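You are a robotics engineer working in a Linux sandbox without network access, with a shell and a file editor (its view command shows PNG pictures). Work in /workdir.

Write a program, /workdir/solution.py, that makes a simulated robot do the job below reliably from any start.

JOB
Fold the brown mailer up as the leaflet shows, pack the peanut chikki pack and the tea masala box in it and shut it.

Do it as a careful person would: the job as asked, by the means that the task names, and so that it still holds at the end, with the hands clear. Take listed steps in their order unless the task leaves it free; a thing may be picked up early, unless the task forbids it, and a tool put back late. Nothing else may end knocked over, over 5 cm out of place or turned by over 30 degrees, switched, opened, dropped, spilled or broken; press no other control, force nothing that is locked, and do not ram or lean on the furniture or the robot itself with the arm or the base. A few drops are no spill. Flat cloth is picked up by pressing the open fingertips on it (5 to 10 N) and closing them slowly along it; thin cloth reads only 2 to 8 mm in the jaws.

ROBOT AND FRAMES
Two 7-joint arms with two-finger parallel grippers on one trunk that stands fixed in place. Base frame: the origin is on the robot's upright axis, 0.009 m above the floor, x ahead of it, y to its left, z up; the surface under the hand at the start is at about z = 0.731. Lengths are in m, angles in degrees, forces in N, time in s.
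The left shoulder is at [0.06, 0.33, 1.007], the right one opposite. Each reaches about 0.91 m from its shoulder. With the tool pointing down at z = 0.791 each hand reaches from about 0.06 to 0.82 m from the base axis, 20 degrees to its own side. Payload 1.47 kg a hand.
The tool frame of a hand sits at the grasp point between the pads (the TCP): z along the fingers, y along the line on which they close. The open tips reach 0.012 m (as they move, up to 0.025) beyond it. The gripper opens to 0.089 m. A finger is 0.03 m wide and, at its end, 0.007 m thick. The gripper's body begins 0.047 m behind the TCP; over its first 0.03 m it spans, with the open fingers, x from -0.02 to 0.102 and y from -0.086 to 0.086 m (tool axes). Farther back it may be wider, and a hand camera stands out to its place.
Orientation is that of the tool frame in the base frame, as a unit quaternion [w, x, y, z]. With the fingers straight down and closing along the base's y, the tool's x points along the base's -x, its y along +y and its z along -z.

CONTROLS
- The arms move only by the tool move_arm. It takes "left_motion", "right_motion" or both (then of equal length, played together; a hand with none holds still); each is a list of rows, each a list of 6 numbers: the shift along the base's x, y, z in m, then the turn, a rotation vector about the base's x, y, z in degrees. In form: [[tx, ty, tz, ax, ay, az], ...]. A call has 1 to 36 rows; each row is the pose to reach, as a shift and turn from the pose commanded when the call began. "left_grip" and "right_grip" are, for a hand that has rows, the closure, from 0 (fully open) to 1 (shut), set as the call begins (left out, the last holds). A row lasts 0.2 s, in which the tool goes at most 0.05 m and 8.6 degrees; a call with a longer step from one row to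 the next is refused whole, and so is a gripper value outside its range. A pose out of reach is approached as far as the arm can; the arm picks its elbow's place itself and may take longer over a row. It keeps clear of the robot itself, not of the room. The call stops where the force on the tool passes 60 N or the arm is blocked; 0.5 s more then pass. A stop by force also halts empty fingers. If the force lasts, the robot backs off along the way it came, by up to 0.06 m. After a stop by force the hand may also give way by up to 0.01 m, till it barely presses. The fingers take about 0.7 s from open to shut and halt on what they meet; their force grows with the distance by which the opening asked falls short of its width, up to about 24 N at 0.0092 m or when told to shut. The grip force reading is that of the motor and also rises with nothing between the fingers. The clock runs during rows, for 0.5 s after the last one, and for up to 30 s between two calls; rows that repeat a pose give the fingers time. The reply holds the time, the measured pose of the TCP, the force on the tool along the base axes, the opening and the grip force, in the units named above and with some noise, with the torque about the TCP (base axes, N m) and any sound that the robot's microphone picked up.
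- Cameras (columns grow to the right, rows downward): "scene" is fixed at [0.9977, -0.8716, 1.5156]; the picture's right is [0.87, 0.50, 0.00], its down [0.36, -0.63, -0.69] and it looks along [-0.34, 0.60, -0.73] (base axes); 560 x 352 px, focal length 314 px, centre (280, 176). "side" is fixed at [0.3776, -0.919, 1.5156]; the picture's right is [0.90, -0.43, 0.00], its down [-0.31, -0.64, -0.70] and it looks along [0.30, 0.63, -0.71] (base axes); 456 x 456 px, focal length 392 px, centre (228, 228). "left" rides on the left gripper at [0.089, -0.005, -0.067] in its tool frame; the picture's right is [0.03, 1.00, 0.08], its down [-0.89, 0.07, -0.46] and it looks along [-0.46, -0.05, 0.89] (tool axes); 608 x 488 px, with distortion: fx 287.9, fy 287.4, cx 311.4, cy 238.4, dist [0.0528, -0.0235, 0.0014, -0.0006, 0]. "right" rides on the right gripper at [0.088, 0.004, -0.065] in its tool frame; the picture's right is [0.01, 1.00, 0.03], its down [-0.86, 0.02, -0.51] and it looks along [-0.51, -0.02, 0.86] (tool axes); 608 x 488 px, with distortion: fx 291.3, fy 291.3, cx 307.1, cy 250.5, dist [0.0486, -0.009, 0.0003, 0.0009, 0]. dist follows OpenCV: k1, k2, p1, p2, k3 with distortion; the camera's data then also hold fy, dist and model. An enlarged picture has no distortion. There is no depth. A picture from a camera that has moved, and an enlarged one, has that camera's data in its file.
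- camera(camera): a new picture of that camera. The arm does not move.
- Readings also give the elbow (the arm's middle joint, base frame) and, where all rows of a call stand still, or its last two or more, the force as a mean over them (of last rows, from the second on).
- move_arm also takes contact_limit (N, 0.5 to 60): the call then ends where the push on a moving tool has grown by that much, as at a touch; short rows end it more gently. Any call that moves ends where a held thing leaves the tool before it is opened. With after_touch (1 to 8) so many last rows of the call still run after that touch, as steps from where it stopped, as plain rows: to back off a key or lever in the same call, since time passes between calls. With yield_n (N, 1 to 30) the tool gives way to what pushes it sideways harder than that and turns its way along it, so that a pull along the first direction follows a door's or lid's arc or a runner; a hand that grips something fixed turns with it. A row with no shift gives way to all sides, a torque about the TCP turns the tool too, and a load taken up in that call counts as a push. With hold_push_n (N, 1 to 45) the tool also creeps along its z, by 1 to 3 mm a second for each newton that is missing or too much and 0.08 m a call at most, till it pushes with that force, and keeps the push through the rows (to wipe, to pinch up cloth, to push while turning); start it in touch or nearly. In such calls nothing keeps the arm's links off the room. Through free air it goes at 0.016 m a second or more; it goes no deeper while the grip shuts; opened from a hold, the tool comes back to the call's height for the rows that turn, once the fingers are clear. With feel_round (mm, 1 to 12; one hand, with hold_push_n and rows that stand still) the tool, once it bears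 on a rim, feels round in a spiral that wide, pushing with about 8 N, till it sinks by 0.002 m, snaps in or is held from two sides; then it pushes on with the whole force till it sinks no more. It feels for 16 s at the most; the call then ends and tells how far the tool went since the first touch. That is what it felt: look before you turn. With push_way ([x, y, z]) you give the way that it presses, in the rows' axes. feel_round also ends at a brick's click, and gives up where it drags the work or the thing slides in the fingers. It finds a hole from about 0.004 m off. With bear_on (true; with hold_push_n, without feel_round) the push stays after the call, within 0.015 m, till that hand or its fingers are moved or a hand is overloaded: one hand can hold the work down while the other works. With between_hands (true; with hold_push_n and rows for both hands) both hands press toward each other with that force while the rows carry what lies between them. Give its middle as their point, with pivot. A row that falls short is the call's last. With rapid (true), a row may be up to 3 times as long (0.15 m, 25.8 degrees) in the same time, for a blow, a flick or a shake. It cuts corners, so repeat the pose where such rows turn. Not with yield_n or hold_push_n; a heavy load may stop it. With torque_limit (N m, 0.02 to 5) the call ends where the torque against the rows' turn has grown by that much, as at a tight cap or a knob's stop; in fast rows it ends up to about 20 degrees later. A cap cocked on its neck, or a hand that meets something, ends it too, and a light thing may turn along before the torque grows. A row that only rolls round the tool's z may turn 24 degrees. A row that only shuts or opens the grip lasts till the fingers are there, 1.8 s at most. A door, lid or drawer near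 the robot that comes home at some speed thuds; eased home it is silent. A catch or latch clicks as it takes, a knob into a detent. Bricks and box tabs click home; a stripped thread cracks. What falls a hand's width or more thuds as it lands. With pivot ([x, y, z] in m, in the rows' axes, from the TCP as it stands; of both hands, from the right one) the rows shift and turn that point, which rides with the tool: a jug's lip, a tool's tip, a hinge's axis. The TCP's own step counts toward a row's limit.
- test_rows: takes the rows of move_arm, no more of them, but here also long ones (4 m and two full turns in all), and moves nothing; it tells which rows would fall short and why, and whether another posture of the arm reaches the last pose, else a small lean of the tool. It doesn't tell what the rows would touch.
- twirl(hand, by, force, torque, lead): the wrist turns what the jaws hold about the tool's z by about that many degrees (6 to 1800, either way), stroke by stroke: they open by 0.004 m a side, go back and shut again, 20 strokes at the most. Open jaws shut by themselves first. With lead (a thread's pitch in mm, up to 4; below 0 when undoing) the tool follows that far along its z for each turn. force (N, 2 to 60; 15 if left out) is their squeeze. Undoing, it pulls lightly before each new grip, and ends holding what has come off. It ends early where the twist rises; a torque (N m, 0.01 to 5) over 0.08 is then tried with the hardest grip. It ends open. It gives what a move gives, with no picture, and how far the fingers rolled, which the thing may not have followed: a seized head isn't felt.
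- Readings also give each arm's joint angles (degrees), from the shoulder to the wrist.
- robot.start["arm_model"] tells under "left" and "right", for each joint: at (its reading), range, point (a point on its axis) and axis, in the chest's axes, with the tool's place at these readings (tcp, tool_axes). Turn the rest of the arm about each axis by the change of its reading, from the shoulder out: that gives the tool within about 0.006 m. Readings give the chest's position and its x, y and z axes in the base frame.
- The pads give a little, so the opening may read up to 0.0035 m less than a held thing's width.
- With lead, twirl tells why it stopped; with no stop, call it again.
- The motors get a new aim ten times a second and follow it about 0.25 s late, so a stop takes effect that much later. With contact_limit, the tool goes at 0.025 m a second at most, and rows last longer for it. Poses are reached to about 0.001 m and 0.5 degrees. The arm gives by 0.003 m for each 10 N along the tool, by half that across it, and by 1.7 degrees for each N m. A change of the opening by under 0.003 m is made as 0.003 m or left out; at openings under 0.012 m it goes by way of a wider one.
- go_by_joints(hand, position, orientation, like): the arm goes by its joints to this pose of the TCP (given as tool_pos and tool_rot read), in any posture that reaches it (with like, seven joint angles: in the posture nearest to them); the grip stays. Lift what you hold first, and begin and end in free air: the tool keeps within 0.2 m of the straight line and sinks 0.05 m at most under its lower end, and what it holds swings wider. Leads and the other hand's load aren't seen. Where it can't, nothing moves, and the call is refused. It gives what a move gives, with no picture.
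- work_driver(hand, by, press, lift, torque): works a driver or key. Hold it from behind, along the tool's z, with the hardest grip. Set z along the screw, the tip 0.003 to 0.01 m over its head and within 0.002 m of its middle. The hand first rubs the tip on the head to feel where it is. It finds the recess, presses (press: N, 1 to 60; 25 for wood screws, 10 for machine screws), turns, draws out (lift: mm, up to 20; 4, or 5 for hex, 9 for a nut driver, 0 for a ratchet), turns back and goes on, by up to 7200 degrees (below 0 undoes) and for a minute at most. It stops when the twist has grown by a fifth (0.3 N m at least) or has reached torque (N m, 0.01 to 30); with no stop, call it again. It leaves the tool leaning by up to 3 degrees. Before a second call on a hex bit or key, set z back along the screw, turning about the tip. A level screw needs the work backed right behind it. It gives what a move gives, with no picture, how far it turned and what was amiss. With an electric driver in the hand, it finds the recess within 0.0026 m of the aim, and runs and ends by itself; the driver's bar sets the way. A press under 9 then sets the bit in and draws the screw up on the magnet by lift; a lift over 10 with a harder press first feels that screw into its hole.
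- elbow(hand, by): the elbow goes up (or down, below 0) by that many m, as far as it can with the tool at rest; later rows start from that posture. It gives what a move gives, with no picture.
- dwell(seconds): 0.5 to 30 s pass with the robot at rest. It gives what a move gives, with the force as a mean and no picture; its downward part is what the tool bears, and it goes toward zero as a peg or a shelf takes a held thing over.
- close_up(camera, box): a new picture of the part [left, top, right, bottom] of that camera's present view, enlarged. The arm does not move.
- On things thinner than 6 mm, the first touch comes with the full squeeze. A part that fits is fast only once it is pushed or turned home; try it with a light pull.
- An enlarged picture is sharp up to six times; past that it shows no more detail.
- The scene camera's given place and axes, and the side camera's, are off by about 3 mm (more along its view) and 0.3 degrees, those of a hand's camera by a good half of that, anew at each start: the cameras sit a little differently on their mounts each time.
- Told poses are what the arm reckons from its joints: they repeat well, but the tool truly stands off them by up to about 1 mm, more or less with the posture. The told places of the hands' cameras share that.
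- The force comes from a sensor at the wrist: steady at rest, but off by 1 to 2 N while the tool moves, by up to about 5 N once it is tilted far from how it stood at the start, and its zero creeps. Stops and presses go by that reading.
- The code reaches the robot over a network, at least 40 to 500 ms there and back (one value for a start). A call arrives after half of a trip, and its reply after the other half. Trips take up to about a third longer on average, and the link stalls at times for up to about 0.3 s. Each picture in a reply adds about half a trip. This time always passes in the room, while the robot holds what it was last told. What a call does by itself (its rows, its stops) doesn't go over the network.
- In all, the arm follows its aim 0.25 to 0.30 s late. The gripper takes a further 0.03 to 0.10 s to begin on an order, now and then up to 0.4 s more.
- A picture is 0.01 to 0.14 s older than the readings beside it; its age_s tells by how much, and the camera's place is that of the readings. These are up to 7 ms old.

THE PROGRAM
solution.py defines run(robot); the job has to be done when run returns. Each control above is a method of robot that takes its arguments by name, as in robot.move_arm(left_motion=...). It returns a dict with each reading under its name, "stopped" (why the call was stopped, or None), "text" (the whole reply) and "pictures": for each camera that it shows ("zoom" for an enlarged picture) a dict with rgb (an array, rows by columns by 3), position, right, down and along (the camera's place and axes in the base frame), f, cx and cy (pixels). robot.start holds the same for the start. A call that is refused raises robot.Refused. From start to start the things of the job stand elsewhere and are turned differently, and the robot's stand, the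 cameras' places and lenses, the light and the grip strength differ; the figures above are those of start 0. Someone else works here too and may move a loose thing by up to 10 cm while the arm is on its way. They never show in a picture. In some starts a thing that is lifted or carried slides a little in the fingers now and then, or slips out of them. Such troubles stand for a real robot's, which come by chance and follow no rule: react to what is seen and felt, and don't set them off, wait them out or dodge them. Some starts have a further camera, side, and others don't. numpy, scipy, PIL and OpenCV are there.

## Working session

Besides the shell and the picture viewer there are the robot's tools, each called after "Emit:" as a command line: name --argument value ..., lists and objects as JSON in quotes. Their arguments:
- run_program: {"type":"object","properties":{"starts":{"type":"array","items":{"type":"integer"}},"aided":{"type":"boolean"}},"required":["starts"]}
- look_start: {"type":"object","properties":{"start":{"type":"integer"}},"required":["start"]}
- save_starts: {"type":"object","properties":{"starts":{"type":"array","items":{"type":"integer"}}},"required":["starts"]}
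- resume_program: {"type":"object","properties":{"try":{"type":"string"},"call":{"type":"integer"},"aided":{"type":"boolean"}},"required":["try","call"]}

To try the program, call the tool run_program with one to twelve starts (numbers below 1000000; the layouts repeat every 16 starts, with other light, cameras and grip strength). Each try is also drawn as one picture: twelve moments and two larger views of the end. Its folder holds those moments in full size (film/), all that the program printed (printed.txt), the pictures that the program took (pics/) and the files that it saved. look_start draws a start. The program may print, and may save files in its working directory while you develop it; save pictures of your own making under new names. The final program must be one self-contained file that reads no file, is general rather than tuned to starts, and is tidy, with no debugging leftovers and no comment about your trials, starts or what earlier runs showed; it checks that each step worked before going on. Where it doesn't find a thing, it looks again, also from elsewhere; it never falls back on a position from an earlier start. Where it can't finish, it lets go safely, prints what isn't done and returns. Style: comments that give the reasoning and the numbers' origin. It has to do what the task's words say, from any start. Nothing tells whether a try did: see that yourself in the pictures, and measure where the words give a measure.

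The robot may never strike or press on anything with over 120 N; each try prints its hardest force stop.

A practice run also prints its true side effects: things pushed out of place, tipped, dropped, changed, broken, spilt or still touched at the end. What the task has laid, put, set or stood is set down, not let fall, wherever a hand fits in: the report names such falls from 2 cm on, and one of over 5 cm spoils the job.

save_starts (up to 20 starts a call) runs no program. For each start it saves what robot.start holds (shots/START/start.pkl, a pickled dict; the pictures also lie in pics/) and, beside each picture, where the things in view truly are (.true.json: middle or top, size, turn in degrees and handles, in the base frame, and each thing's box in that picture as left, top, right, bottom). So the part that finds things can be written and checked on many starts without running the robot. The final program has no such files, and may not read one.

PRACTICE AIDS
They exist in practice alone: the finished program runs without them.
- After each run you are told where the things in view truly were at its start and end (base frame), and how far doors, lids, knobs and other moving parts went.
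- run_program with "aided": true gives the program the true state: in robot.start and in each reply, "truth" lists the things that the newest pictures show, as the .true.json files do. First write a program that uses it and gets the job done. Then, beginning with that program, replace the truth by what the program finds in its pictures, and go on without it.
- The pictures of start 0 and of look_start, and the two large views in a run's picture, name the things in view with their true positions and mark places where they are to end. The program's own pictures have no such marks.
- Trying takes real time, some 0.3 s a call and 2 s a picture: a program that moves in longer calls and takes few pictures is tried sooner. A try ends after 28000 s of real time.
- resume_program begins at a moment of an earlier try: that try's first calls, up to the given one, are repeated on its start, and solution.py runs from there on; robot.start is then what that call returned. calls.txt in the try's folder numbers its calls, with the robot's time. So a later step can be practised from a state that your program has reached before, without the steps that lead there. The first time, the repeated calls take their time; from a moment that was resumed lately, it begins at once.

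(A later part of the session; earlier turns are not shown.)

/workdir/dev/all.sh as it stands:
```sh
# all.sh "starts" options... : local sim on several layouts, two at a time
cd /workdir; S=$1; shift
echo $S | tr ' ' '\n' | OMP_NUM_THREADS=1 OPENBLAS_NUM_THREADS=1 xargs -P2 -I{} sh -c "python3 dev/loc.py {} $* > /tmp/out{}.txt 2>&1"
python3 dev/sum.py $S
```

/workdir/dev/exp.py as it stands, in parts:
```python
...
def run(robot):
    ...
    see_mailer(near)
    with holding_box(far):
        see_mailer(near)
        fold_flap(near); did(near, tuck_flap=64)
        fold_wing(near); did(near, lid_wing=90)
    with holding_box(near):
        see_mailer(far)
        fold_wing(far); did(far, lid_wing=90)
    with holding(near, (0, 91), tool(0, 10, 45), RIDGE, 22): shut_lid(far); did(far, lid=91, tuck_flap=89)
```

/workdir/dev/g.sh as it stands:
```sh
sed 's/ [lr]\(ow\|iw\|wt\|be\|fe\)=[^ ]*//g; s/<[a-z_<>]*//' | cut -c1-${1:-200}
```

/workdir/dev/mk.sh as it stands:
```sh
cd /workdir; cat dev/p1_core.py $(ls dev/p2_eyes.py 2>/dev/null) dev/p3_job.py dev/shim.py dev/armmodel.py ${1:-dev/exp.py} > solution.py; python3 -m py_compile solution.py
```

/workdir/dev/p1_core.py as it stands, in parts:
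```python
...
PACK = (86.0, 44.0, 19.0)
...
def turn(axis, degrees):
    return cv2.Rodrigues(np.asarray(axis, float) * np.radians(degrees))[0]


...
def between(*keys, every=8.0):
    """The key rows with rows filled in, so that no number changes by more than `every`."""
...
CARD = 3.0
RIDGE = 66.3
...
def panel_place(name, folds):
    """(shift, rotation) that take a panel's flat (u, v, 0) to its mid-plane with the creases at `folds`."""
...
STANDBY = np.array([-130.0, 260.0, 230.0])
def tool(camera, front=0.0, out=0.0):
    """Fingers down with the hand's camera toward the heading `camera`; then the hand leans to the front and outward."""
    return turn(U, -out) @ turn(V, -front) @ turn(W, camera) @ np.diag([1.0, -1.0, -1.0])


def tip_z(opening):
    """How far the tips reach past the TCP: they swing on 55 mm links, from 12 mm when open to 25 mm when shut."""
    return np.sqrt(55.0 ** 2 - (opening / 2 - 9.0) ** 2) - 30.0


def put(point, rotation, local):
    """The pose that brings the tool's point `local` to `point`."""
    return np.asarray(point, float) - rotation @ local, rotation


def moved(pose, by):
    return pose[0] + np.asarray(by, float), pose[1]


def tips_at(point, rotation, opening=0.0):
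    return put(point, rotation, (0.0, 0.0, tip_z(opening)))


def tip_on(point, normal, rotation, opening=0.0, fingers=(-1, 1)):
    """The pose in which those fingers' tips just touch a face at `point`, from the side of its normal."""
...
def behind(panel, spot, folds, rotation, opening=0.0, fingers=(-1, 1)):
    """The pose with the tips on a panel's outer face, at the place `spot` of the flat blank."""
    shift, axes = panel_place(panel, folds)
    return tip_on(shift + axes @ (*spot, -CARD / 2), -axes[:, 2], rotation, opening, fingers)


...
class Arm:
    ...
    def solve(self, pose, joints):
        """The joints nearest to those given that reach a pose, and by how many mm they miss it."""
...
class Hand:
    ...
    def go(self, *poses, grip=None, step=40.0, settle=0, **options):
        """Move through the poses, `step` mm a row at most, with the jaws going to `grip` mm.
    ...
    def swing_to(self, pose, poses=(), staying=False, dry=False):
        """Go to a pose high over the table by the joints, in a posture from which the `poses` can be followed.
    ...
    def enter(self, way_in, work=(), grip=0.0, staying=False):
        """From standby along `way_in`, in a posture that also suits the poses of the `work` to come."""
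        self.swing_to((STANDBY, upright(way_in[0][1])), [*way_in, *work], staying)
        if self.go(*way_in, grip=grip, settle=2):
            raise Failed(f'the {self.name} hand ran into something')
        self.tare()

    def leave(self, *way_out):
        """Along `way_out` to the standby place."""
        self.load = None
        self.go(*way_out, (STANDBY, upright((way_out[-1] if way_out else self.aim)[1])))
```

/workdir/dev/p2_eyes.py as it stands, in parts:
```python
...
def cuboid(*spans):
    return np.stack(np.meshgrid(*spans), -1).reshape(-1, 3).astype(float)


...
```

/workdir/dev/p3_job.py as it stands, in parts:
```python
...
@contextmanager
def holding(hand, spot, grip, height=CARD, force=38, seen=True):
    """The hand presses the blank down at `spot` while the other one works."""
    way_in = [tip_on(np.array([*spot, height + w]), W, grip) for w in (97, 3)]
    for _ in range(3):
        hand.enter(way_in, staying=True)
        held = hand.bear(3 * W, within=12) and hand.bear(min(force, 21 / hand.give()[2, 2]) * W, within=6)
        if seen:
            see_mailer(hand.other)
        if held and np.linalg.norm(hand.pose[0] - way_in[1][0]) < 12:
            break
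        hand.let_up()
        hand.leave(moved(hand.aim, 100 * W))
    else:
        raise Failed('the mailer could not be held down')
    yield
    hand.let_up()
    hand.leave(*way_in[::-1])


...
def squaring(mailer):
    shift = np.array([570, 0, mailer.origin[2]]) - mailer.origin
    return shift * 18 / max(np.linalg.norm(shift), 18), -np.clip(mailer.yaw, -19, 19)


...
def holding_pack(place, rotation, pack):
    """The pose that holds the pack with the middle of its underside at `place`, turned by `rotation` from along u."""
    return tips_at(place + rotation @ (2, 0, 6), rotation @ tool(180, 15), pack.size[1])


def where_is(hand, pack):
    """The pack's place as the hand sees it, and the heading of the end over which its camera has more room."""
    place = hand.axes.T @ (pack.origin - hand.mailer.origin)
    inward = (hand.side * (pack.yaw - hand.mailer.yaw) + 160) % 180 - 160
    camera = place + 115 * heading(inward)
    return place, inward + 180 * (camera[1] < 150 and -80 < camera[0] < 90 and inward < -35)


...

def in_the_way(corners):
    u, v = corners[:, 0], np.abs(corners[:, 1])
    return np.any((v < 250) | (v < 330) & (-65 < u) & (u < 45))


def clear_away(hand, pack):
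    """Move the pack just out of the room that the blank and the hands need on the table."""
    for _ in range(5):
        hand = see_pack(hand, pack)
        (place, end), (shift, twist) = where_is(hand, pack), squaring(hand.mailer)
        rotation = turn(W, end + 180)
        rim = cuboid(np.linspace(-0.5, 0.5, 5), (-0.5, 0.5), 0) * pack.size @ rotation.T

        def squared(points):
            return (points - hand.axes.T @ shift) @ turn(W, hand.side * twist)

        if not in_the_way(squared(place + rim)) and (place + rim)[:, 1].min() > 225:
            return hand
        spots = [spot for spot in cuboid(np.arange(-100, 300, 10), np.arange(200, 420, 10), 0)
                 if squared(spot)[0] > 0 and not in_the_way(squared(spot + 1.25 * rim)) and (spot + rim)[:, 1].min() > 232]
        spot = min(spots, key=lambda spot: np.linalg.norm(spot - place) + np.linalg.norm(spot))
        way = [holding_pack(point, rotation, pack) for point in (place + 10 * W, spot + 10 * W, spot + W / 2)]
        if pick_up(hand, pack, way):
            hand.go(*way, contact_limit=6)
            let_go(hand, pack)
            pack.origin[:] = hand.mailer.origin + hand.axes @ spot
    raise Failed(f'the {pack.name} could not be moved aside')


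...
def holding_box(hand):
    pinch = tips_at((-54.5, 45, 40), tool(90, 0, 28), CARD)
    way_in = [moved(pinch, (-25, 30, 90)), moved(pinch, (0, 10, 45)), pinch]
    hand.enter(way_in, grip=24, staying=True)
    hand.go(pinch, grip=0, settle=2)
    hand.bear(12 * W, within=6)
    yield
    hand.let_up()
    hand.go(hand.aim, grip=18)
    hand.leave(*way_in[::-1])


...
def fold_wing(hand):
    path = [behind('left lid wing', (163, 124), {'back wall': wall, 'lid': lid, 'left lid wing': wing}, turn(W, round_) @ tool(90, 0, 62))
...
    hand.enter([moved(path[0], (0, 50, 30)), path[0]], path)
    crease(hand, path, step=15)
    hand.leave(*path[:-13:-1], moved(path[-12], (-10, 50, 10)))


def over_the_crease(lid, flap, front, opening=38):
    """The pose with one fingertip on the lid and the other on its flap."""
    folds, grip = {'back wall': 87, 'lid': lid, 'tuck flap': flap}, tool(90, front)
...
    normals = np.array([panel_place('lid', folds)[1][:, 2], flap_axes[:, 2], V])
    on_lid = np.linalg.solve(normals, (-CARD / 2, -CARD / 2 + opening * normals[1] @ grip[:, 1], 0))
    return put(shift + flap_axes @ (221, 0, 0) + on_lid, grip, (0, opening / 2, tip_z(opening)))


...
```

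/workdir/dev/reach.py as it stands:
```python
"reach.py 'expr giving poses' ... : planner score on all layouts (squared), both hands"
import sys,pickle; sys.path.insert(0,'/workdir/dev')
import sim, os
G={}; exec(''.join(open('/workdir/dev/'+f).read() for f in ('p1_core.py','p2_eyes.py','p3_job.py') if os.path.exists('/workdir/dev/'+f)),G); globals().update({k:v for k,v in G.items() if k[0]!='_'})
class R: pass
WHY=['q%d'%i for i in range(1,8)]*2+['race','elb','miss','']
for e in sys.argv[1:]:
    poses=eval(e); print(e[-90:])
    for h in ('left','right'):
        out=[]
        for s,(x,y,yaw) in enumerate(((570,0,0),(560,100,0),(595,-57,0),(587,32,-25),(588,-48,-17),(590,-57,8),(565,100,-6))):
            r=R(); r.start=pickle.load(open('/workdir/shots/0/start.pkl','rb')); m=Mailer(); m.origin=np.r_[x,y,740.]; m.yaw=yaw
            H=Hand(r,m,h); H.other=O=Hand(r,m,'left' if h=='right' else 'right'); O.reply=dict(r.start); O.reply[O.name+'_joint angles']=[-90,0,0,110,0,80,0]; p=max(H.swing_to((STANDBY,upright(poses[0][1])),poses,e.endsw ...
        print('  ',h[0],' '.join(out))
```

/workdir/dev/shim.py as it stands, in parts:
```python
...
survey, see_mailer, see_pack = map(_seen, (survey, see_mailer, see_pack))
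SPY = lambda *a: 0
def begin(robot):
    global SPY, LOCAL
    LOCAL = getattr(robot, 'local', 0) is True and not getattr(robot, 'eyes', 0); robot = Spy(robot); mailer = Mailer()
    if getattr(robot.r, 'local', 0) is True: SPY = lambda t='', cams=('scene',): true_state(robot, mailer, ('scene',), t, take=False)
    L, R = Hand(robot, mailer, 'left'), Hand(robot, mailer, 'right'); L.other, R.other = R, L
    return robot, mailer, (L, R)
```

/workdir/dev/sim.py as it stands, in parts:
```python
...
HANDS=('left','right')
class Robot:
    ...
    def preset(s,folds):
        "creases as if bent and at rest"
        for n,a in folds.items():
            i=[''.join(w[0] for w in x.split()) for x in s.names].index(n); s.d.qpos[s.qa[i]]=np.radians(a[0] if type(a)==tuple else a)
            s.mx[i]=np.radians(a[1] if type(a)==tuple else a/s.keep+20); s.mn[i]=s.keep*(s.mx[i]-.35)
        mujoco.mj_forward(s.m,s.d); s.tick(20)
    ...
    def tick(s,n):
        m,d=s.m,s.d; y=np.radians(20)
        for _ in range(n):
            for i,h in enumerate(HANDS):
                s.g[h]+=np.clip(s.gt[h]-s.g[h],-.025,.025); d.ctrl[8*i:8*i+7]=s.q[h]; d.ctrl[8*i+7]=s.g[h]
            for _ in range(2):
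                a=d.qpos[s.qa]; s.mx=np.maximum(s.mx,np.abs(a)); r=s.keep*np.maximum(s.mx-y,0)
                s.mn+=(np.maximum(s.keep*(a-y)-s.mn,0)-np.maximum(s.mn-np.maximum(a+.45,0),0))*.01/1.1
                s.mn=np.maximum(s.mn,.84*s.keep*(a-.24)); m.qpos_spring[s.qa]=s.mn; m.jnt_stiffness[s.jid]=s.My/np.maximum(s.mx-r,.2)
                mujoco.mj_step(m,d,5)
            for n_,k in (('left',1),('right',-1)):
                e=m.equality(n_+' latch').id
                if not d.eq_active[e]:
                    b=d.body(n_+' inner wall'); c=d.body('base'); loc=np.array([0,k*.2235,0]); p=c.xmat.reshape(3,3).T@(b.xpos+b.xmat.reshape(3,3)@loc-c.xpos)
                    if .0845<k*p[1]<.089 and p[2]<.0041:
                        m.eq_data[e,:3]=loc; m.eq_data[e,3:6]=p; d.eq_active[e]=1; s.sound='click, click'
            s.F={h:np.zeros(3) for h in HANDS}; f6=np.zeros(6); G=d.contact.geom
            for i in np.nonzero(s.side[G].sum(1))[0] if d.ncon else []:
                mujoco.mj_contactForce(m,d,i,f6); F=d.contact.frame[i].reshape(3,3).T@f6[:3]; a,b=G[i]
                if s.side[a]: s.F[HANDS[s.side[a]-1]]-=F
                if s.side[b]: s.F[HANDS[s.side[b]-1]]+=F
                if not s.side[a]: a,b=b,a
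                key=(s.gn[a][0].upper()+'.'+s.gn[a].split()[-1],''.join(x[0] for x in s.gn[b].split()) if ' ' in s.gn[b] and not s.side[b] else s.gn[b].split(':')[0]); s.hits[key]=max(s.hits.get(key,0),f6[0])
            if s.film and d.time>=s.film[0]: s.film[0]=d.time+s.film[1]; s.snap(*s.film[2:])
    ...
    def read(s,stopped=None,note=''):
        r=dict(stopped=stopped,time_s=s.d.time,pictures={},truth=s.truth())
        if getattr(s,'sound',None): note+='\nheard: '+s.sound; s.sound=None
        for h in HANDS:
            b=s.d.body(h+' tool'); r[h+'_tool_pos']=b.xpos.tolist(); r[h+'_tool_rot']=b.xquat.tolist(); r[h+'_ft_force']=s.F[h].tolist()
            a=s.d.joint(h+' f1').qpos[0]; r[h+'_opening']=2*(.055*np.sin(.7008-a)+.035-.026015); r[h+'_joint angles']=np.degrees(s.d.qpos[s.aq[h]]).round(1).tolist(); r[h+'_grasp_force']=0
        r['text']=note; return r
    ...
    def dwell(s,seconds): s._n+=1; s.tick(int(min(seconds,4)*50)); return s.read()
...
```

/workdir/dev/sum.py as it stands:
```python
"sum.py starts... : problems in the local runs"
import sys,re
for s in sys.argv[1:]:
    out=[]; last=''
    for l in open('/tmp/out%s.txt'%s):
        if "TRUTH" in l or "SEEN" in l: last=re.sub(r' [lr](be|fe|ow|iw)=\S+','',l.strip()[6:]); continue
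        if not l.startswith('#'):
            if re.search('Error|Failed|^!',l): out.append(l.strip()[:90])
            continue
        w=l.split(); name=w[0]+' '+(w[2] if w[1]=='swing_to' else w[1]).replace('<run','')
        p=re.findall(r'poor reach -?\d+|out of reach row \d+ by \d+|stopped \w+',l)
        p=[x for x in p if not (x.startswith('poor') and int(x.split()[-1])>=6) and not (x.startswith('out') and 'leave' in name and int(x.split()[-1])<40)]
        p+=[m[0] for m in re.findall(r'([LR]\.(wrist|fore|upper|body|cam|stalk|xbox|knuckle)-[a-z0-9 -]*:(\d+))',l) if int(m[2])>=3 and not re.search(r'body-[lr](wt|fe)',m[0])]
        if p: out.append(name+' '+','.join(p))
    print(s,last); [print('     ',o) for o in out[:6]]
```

```bash
cd /workdir; python3 - <<'E'
s=open('dev/sim.py').read()
s=s.replace("s.sound='click, click'\n","s.sound='click, click'\n            if d.eq_active[-2:].all():\n                for n_ in ('front wall','back wall'): j=m.joint(n_); j.range[0]=min(1.55,max(j.range[0],d.joint(n_).qpos[0])+.001)\n")
open('dev/sim.py','w').write(s)
s=open('dev/p3_job.py').read()
a=s.index("def over_the_crease")
s=s[:a]+'''def over_the_crease(lid, flap, front, out):
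    """The pose with one fingertip on the lid and the other on its flap."""
    folds, grip, opening = {'back wall': 88, 'lid': lid, 'tuck flap': flap}, tool(90, front, out), 38
    shift, flap_axes = panel_place('tuck flap', folds)
    normals = np.array([panel_place('lid', folds)[1][:, 2], flap_axes[:, 2], V])
    on_lid = np.linalg.solve(normals, (-CARD / 2, -CARD / 2 + opening * normals[1] @ grip[:, 1], 0))
    return put(shift + flap_axes @ (221, 0, 0) + on_lid, grip, (min(out, 12), opening / 2, tip_z(opening)))


def shut_lid(hand):
    def on_lid(lid):
        shift, axes = panel_place('lid', {'back wall': 88, 'lid': lid})
        return put(shift + axes @ (192, 0, -CARD / 2), tool(90, 30), (0, 27, tip_z(54)))

    path = [over_the_crease(*key) for key in between((0, 100, -3, 25), (35, 108, 16, 12), (55, 118, 28, 3), (67, 116, 36, 0), (73, 104, 36, 0), every=4)]
    hand.enter([moved(path[0], (0, 60, 50)), moved(path[0], (8, 0, 35))], path, grip=38)
    if hand.go(moved(path[0], 8 * U), *path, contact_limit=16):
        hand.leave(moved(hand.aim, (-10, 20, 70)))
        return
    SPY('entered')
    hand.go(on_lid(75), grip=54)
    hand.go(on_lid(84), on_lid(94), contact_limit=14); SPY('down')
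    hand.robot.dwell(seconds=4)
    hand.leave(moved(hand.aim, (-10, 0, 60)))
'''
open('dev/p3_job.py','w').write(s)
E
python3 dev/reach.py "(lambda p:[moved(p[0],(0,60,50)),moved(p[0],(8,0,35))]+p)([over_the_crease(*key) for key in between((0, 100, -3, 25), (35, 108, 16, 12), (55, 118, 28, 3), (67, 116, 36, 0), (73, 104, 36, 0), every=4)])" \
"[pinching('tuck flap', (252, v), {'back wall': 89, 'tuck flap': f}, tool(180, 0, 90), 0) for f,v in between((0,150),(0,63),(112,63))]" \
"(lambda p:[moved(p[0],(0,50,30))]+p)([behind('left lid wing', (163, 124), {'back wall': wall, 'lid': lid, 'left lid wing': wing}, turn(W, round_) @ tool(90, 0, 62)) for wall, lid, wing, round_ in between((85, -3, -15, 0), (90, 3, 30, 0), (89, 0, 90, 20), (86, -4, 148, 52))])" \
"(lambda p:[moved(p, (-25, 30, 90)),p])(tips_at((-54.5, 45, 40), tool(90, 0, 28), CARD))#s" "[tip_on(np.array([0,91,RIDGE+w]),W,tool(0,10,45)) for w in (97,3)]#s"
sh dev/mk.sh;  sh dev/all.sh "12 5"; tail -12 /tmp/out5.txt | sh dev/g.sh 170
```

```text
, 25), (35, 108, 16, 12), (55, 118, 28, 3), (67, 116, 36, 0), (73, 104, 36, 0), every=4)])
   l 22 22 22 25 25 22 22
   r 22 22 22 18 22 22 22
l': 89, 'tuck flap': f}, tool(180, 0, 90), 0) for f,v in between((0,150),(0,63),(112,63))]
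   l 25 25 25 -34(miss) 25 25 25
   r 25 25 25 25 25 25 25
 round_ in between((85, -3, -15, 0), (90, 3, 30, 0), (89, 0, 90, 20), (86, -4, 148, 52))])
   l 21 25 18 -39(miss) -14(miss) 17 25
   r 21 18 25 5(q1) 15 25 15
(lambda p:[moved(p, (-25, 30, 90)),p])(tips_at((-54.5, 45, 40), tool(90, 0, 28), CARD))#s
   l 25 25 25 25 25 25 25
   r 25 25 25 25 25 25 25
[tip_on(np.array([0,91,RIDGE+w]),W,tool(0,10,45)) for w in (97,3)]#s
   l 25 25 25 25 25 25 25
   r 25 25 25 20 25 25 25
12 374 bw=89 fw=89 llw=85 lwt=82 l=30 rlw=86 rwt=81 tf=62 | [609.6 -15.9 736. ] 0.6
      #193 lock_inner_wall L.wrist-right fore:7
      #254 lock_inner_wall R.knuckle-fw:7
      #255 lock_inner_wall R.knuckle-fw:15
      #258 lock_inner_wall R.knuckle-fw:13
      #260 leave<lock_inner_wall R.knuckle-fw:12
      #261 did R.knuckle-fw:12
5 380 bw=90 fw=89 llw=87 lwt=82 l=49 rlw=87 rwt=82 tf=60 | [625.8  -4.5 750. ] -7.9
      #255 lock_inner_wall L.knuckle-fw:6
      #256 lock_inner_wall L.knuckle-fw:11
      #259 lock_inner_wall L.knuckle-fw:11
      #261 leave<lock_inner_wall L.knuckle-fw:11
      #262 did L.knuckle-fw:11
      #263 did L.knuckle-fw:11
#368  holding l [-47.7 145.  330. ] F [0. 0. 0.] o89
  SEEN #368 bw=89 fw=89 llw=84 l=6 rlw=84 tf=58 | [611.7  -4.  750. ] -0.0
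#371  shut_lid l [-45.5  -0.8 100. ] F [-1.1 -0.4  1.6] o38  L.finger-tf:13 L.pad-tf:7
  TRUTH entered #372 bw=89 fw=89 llw=87 l=78 rlw=88 tf=73 | [625.2  -4.6 750. ] -7.9
#373  shut_lid l [-49.1   0.2  94.6] F [-0.1  0.5  1.9] o54  L.finger-tf:3 L.pad-lid:2 L.finger-lid:1
#375  shut_lid l [-51.9  -0.2  76. ] F [-2.4  1.3  4.9] o55 [' stopped touch']
  TRUTH down #376 bw=91 fw=91 llw=87 l=85 rlw=88 tf=54 | [625.7  -4.6 750. ] -7.9
#378  leave l [-129.7  259.9  227.3] F [0. 0. 0.] o54  L.finger-lid:4 L.finger-tf:1
#379 swing_to did l [-47.7 145.1 330. ] F [0. 0. 0.] o54
#380  did l [-47.7 145.  330. ] F [0. 0. 0.] o89
  SEEN #380 bw=90 fw=89 llw=87 l=49 rlw=87 tf=60 | [625.8  -4.5 750. ] -7.9
t 673.4599999978985
```

```bash
cd /workdir; python3 - <<'E'
s=open('dev/sim.py').read()
s=s.replace("if d.eq_active[-2:].all():","if d.eq_active[-2:].all() and min(d.body(h+' tool').xpos[2] for h in HANDS)>.92:")
open('dev/sim.py','w').write(s)
s=open('dev/p3_job.py').read()
s=s.replace("force=38, seen","seen").replace("min(force, 21","min(38, 21").replace("flap_axes @ (221, 0, 0)","flap_axes @ (221, -12, 0)")
s=s.replace('''    path = [behind('left lid wing', (163, 124), {'back wall': wall, 'lid': lid, 'left lid wing': wing}, turn(W, round_) @ tool(90, 0, 62))
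            for wall, lid, wing, round_ in between((85, -3, -15, 0),''','''    askew = max(-hand.side * hand.mailer.yaw, 0)
    path = [behind('left lid wing', (163, 124), {'back wall': wall, 'lid': lid, 'left lid wing': wing}, turn(W, max(round_, askew)) @ tool(90, 0, 62))
            for wall, lid, wing, round_ in between((85, -3, -15 - askew / 2, 0),''')
open('dev/p3_job.py','w').write(s)
E
sed -i 's/RIDGE, 22)/RIDGE)/' dev/exp.py; sh dev/mk.sh;  sh dev/all.sh "15 7 2 14"
```

```text
15 gripped #39  | [595.  48. 749.] -42.0
      raise Failed(f'the {pack.name} could not be moved aside')
      solution.Failed: the peanut chikki pack could not be moved aside
      #3 enter<pick_up poor reach -13
      #8 clear_away out of reach row 6 by 9
      #11 enter<pick_up poor reach -20
      #12 enter<pick_up out of reach row 5 by 5
7 384 bw=91 fw=89 llw=87 lwt=82 l=48 rlw=87 rwt=80 tf=62 | [645.7 -40.4 745. ] -1.0
      #323 enter<holding_box R.knuckle-rlw:48
      #324 holding_box<__enter__ R.knuckle-rlw:54
      #379 shut_lid stopped touch
2 319 bw=89 fw=89 llw=85 lwt=81 rwt=83 tf=61 | [570.1  98.2 750. ] -1.6
      raise Failed(f'the {self.name} hand ran into something')
      solution.Failed: the left hand ran into something
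      #39 enter<holding poor reach 5
      #324 enter<holding_box stopped force,L.knuckle-llw:57
14 319 bw=89 fw=89 llw=85 lwt=83 rwt=83 tf=61 | [580.2  -2.7 742. ] -2.7
      raise Failed(f'the {self.name} hand ran into something')
      solution.Failed: the left hand ran into something
      #39 enter<holding poor reach 2
      #324 enter<holding_box stopped force,L.knuckle-llw:52
```

```bash
cd /workdir; python3 - <<'E'
s=open('dev/p3_job.py').read()
s=s.replace('''    pinch = tips_at((-54.5, 45, 40), tool(90, 0, 28), CARD)
    way_in = [moved(pinch, (-25, 30, 90)), moved(pinch, (0, 10, 45)), pinch]''','''    pinch = tips_at((-54.5, 36, 48), tool(90, 0, 47), CARD)
    way_in = [moved(pinch, (-25, 80, 90)), moved(pinch, (0, 35, 35)), pinch]''')
s=s.replace('''    inward = (hand.side * (pack.yaw - hand.mailer.yaw) + 160) % 180 - 160
''','''    inward = (hand.side * pack.yaw + 160) % 180 - 160 - hand.side * hand.mailer.yaw
''')
a=s.index("def in_the_way"); b=s.index("        way = [holding_pack(point, rotation")
s=s[:a]+'''def in_the_way(hand, points):
    """Whether any of the points lies where the blank, or a hand lower than a pack, will come."""
    shift, twist = squaring(hand.mailer)
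    for part in (0, 0.5, 1):
        u, v, _ = ((points - part * hand.axes.T @ shift) @ turn(W, part * hand.side * twist)).T
        for u0, u1, v1 in ((-135, 290, 215), (-70, 70, 245), (145, 285, 250), (-65, 45, 330 * part)):
            if np.any((u0 < u) & (u < u1) & (v < v1)):
                return True
    return False


def clear_away(hand, pack):
    """Move the pack just out of the room that the blank and the hands need on the table."""
    for _ in range(5):
        hand = see_pack(hand, pack)
        place, end = where_is(hand, pack)
        rotation = turn(W, end + 180)
        rim = cuboid(np.linspace(-0.5, 0.5, 5), (-0.5, 0.5), 0) * pack.size @ rotation.T
        if not in_the_way(hand, place + rim):
            return hand
        spots = [spot for spot in cuboid(np.arange(-200, 300, 10), np.arange(200, 420, 10), 0)
                 if (hand.axes @ spot)[0] > 0 and not in_the_way(hand, spot + 1.3 * rim)]
        spot = min(spots, key=lambda spot: np.linalg.norm(spot - place) + np.linalg.norm(spot))
'''+s[b:]
open('dev/p3_job.py','w').write(s)
E
sh dev/mk.sh;  sh dev/all.sh "15 7 2 14"; grep -h PACK /tmp/out15.txt /tmp/out14.txt | cut -c1-50
```

```text
15 368 bw=91 fw=89 llw=87 lwt=81 l=52 rlw=87 rwt=81 tf=53 | [618.1  30.6 749. ] -22.7
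      #260 enter<pick_up poor reach 5
7 365 bw=91 fw=89 llw=87 lwt=82 l=51 rlw=87 rwt=82 tf=52 | [627.1 -37.1 745. ] -12.4
2 364 bw=91 fw=89 llw=87 lwt=81 l=51 rlw=87 rwt=82 tf=52 | [592.1  80.5 750. ] 0.6
      #39 enter<holding poor reach 5
14 365 bw=91 fw=89 llw=87 lwt=82 l=52 rlw=87 rwt=83 tf=52 | [602.9 -14.7 742. ] 0.9
      #39 enter<holding poor reach 2
  PACK p #2 [-209.   241.1    0. ] -41 [89. 41. 18
  PACK t #2 [ 198.9 -191.     0. ] -46 [80. 45. 20
  PACK t #10 [ 279.9 -310.1    0. ] -46 [80. 45. 2
  PACK p #259 [-110.1  319.5    0. ] -62 [89. 41. 
  PACK t #272 [ 147.  -369.4    0. ] -67 [80. 45. 
  PACK p #2 [-27.1 280.5   0. ] -71 [85. 40. 17.] 
  PACK p #10 [ 79.8 280.    0. ] -71 [85. 40. 17.]
  PACK t #10 [  37.9 -291.7    0. ] -92 [76. 43. 1
  PACK t #18 [  69.8 -310.     0. ] -92 [76. 43. 1
  PACK p #270 [ 70.2 291.8   0. ] -68 [85. 40. 17.
  PACK t #283 [  79.4 -298.6    0. ] -90 [76. 43. 
```

```bash
cd /workdir; tail -11 /tmp/out14.txt | sh dev/g.sh 150 | head -7; cat > dev/exp4.py <<'E'
def run(robot):
    robot.preset({'bw':(88,131),'fw':(88,131),'lbe':90,'lfe':90,'rbe':90,'rfe':90,'low':(90,95),'row':(90,95),'lwt':(88,95),'rwt':(88,95),'liw':(92.5,108),'riw':(92.5,108),'tf':(61,110),'llw':(88,152),'rlw':(88,152)})
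    robot, mailer, (near, far) = begin(robot)
    near.swing_to((STANDBY, tool(90))); see_mailer(far); far.leave()
    with holding(near, (0, 91), tool(0, 10, 45), RIDGE): shut_lid(far); see_mailer(far)
E
sh dev/mk.sh dev/exp4.py; python3 dev/loc.py 10 'pose=(.58,0,0)' 'trace=(15,18,2)' | sh dev/g.sh 150
```

```text
  SEEN #354 bw=89 fw=89 llw=84 rlw=84 tf=59 | [580.4  -1.2 742. ] -2.4
#357  shut_lid r [-44.3 -12.4 100.3] F [ 1.1 -0.5  1.6] o39  R.finger-tf:6 R.pad-tf:6 R.pad-lid:4
  TRUTH entered #358 bw=91 fw=89 llw=88 l=72 rlw=88 tf=68 | [603.9 -10.6 742. ] 0.1
#359  shut_lid r [-48.9  -1.1  94.9] F [ 0.8 -1.1  1.9] o54  R.pad-lid:3 R.finger-lid:3 R.finger-tf:1
#360  shut_lid r [-52.5  -1.   75.2] F [-2.5  1.2 10.5] o55  R.finger-lid:11 R.finger-tf:1
  TRUTH down #361 bw=91 fw=90 llw=88 l=86 rlw=88 tf=43 | [603.1 -14.6 742. ] 0.9
#363  leave r [-130.  260.  230.] F [0. 0. 0.] o54  R.finger-lid:10 R.finger-tf:1
  15 0 [1.3 0.3 6.8] fw=89 bw=89 tf=60 llw=87 rlw=87
  15 2 [-0.5  1.1 16.9] fw=89 bw=89 tf=60 llw=87 rlw=87
  15 4 [ 3.3  1.8 26.2] fw=89 bw=89 tf=60 llw=87 rlw=87
  15 6 [-1.   1.8 27.3] fw=89 bw=89 tf=60 llw=87 rlw=87
  16 0 [ 4.8  1.3 30.3] fw=89 bw=89 tf=60 llw=87 rlw=87
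  16 2 [-1.1  1.4 31.4] fw=89 bw=89 tf=59 llw=87 rlw=87
  18 0 [0. 0. 0.] fw=89 bw=89 tf=59 llw=87 rlw=87
#1 swing_to run l [-130.  260.  230.] F [0. 0. 0.] o89 ['heard: click, click']
#2 swing_to run r [-47.6 145.  330. ] F [0. 0. 0.] o89
#3  run r [-47.6 145.  330. ] F [0. 0. 0.] o89
  SEEN #3 bw=89 fw=89 llw=88 rlw=88 tf=60 | [580.  -0. 741.] 0.0
#17 swing_to holding r [-47.7 145.  330. ] F [0. 0. 0.] o89
#18  holding r [-47.6 145.  330. ] F [0. 0. 0.] o89
  SEEN #18 bw=89 fw=89 llw=87 rlw=87 tf=59 | [579.8  -0.1 741. ] 0.1
#21  shut_lid r [-45.8 -15.  100.8] F [-2.2 -3.1  2.4] o39  R.finger-tf:7 R.pad-tf:6 R.pad-lid:6
  TRUTH entered #22 bw=91 fw=89 llw=88 l=68 rlw=88 tf=103 | [581.9  -0.  741. ] 1.5
#23  shut_lid r [-49.1  -1.8  95.4] F [ 2.  -2.3  2.3] o54  R.pad-lid:5
#24  shut_lid r [-53.1  -0.6  70. ] F [0. 0. 0.] o54  R.pad-lid:4 R.finger-lid:3
  TRUTH down #25 bw=90 fw=89 llw=88 l=90 rlw=88 tf=89 | [581.7  -0.1 741. ] 1.3
#27  leave r [-130.  260.  230.] F [0. 0. 0.] o54  R.finger-lid:2
#28 swing_to run r [-47.8 145.  330. ] F [0. 0. 0.] o54
#29  run r [-47.8 145.  330. ] F [0. 0. 0.] o89
  SEEN #29 bw=90 fw=89 llw=88 l=90 rlw=88 tf=89 | [581.6  -0.3 741. ] 1.2
t 54.86000000002108
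```

```bash
cd /workdir; python3 - <<'E'
s=open('dev/p3_job.py').read()
s=s.replace("def holding(hand, spot, grip, height=CARD, seen=True):","def holding(hand, spot, grip, height=CARD, opening=0, seen=True):")
s=s.replace("way_in = [tip_on(np.array([*spot, height + w]), W, grip) for w in (97, 3)]","way_in = [tip_on(np.array([*spot, height + w]), W, grip, opening, [1] if opening else [-1, 1]) for w in (97, 3)]")
s=s.replace("hand.enter(way_in, staying=True)\n        held","hand.enter(way_in, grip=opening, staying=True)\n        held")
open('dev/p3_job.py','w').write(s)
E
sed -i 's/(0, 91), tool(0, 10, 45), RIDGE)/(0, 88.5), tool(0, 0, 45), RIDGE, 16)/' dev/exp.py dev/exp4.py; sh dev/mk.sh dev/exp4.py; python3 dev/loc.py 10 'pose=(.58,0,0)' v=2 | sh dev/g.sh 150 | tail -n +6; sh dev/mk.sh;  sh dev/all.sh "15 14"
```

```text
#5 swing_to enter l [-130.  260.  230.] F [0. 0. 0.] o89 ['poor reach 25 [ 15. -14.  -5. 131.  -1.  63.  11.]']
#6  enter l [ -0.  113.9  81.3] F [0. 0. 0.] o16
#7  bear l [ -0.6 114.   79.6] F [0. 0. 0.] o16
#8  bear l [ -1.2 114.   77.8] F [0. 0. 0.] o16
#9  bear l [ -1.4 114.2  77.3] F [0.1 0.2 1.8] o16  L.finger-lwt:1
#10  bear l [ -1.4 114.2  77.2] F [-0.1 -0.   2.5] o16  L.finger-lwt:3
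#11  bear l [ -1.6 115.1  75.1] F [-1.1  1.1 26.8] o20  L.finger-lwt:21 L.pad-lwt:7
#12  bear l [ -1.7 115.9  74.6] F [ 0.1  1.2 31.6] o21  L.finger-lwt:22 L.pad-lwt:10
#13 swing_to holding r [-47.7 145.  330. ] F [0. 0. 0.] o89 ['poor reach 25 [ 24.   6.  -2.  93.   0.  81. 136.]']
#14  holding r [-47.6 145.  330. ] F [0. 0. 0.] o89
  SEEN #14 bw=89 fw=89 llw=87 rlw=87 tf=60 | [580.  -0. 741.] 0.0
#15 swing_to enter r [-129.9  260.   230.1] F [0. 0. 0.] o89 ['poor reach 22 [ 46. -17. -33. 131. -10.  64. 108.]']
#16  enter r [ 51.4 -12.3 225.7] F [0. 0. 0.] o38
#17  shut_lid r [-45.9 -14.9 100.5] F [-2.2 -3.3  2.1] o40  R.finger-tf:7 R.pad-tf:7 R.pad-lid:5
  TRUTH entered #18 bw=91 fw=89 llw=88 l=68 rlw=88 tf=103 | [581.5  -0.1 741. ] 1.0
#19  shut_lid r [-48.9  -1.8  95.4] F [ 2.1 -2.4  2.3] o54  R.pad-lid:6
#20  shut_lid r [-53.1  -0.7  70. ] F [-1.4 -0.6  2.5] o54  R.pad-lid:3 R.finger-lid:4
  TRUTH down #21 bw=91 fw=89 llw=88 l=90 rlw=88 tf=89 | [581.4  -0.2 741. ] 0.9
#23  leave r [-130.  260.  230.] F [0. 0. 0.] o54  R.finger-lid:2
#24 swing_to run r [-47.6 145.  330. ] F [0. 0. 0.] o54 ['poor reach 25 [ 24.   6.  -2.  93.   0.  81. 136.]']
#25  run r [-47.6 145.  330. ] F [0. 0. 0.] o89
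  SEEN #25 bw=91 fw=89 llw=88 l=90 rlw=88 tf=89 | [581.3  -0.3 741. ] 0.9
#26  let_up l [ -0.7 115.5  77. ] F [ 0.1 -0.9  3.2] o17  L.finger-lwt:21 L.pad-lwt:11
#27  leave l [-130.   259.9  230. ] F [0. 0. 0.] o16  L.finger-lwt:2
t 50.50000000001575
15 349 bw=90 fw=89 llw=88 lwt=81 l=89 rlw=88 rwt=81 tf=90 | [594.7  27.5 749. ] -22.2
      #260 enter<pick_up poor reach 5
14 360 bw=91 fw=89 llw=88 lwt=84 l=90 rlw=88 rwt=83 tf=89 | [581.   -1.3 742. ] -2.0
      #39 enter<holding poor reach 2
```

```bash
cd /workdir; sed -i 's/flap_axes @ (221, -12, 0) + on_lid, grip, (min(out, 12),/flap_axes @ (221, 0, 0) + on_lid, grip, (12,/; s/tool(90, 30), (0, 27, tip_z(54))/tool(90, 30), (12, 27, tip_z(54))/' dev/p3_job.py; sh dev/mk.sh; sh dev/all.sh "5 18"
```

```text
5 355 bw=89 fw=89 llw=87 lwt=82 l=91 rlw=88 rwt=81 tf=88 | [607.2  -8.3 750. ] -3.3
18 361 bw=90 fw=89 llw=88 lwt=85 l=91 rlw=88 rwt=83 tf=88 | [569.5  99.6 750. ] -1.2
      #1 run<<module> out of reach row 8 by 5
      #2 run<<module> out of reach row 11 by 5
      #39 enter<holding poor reach 5
```

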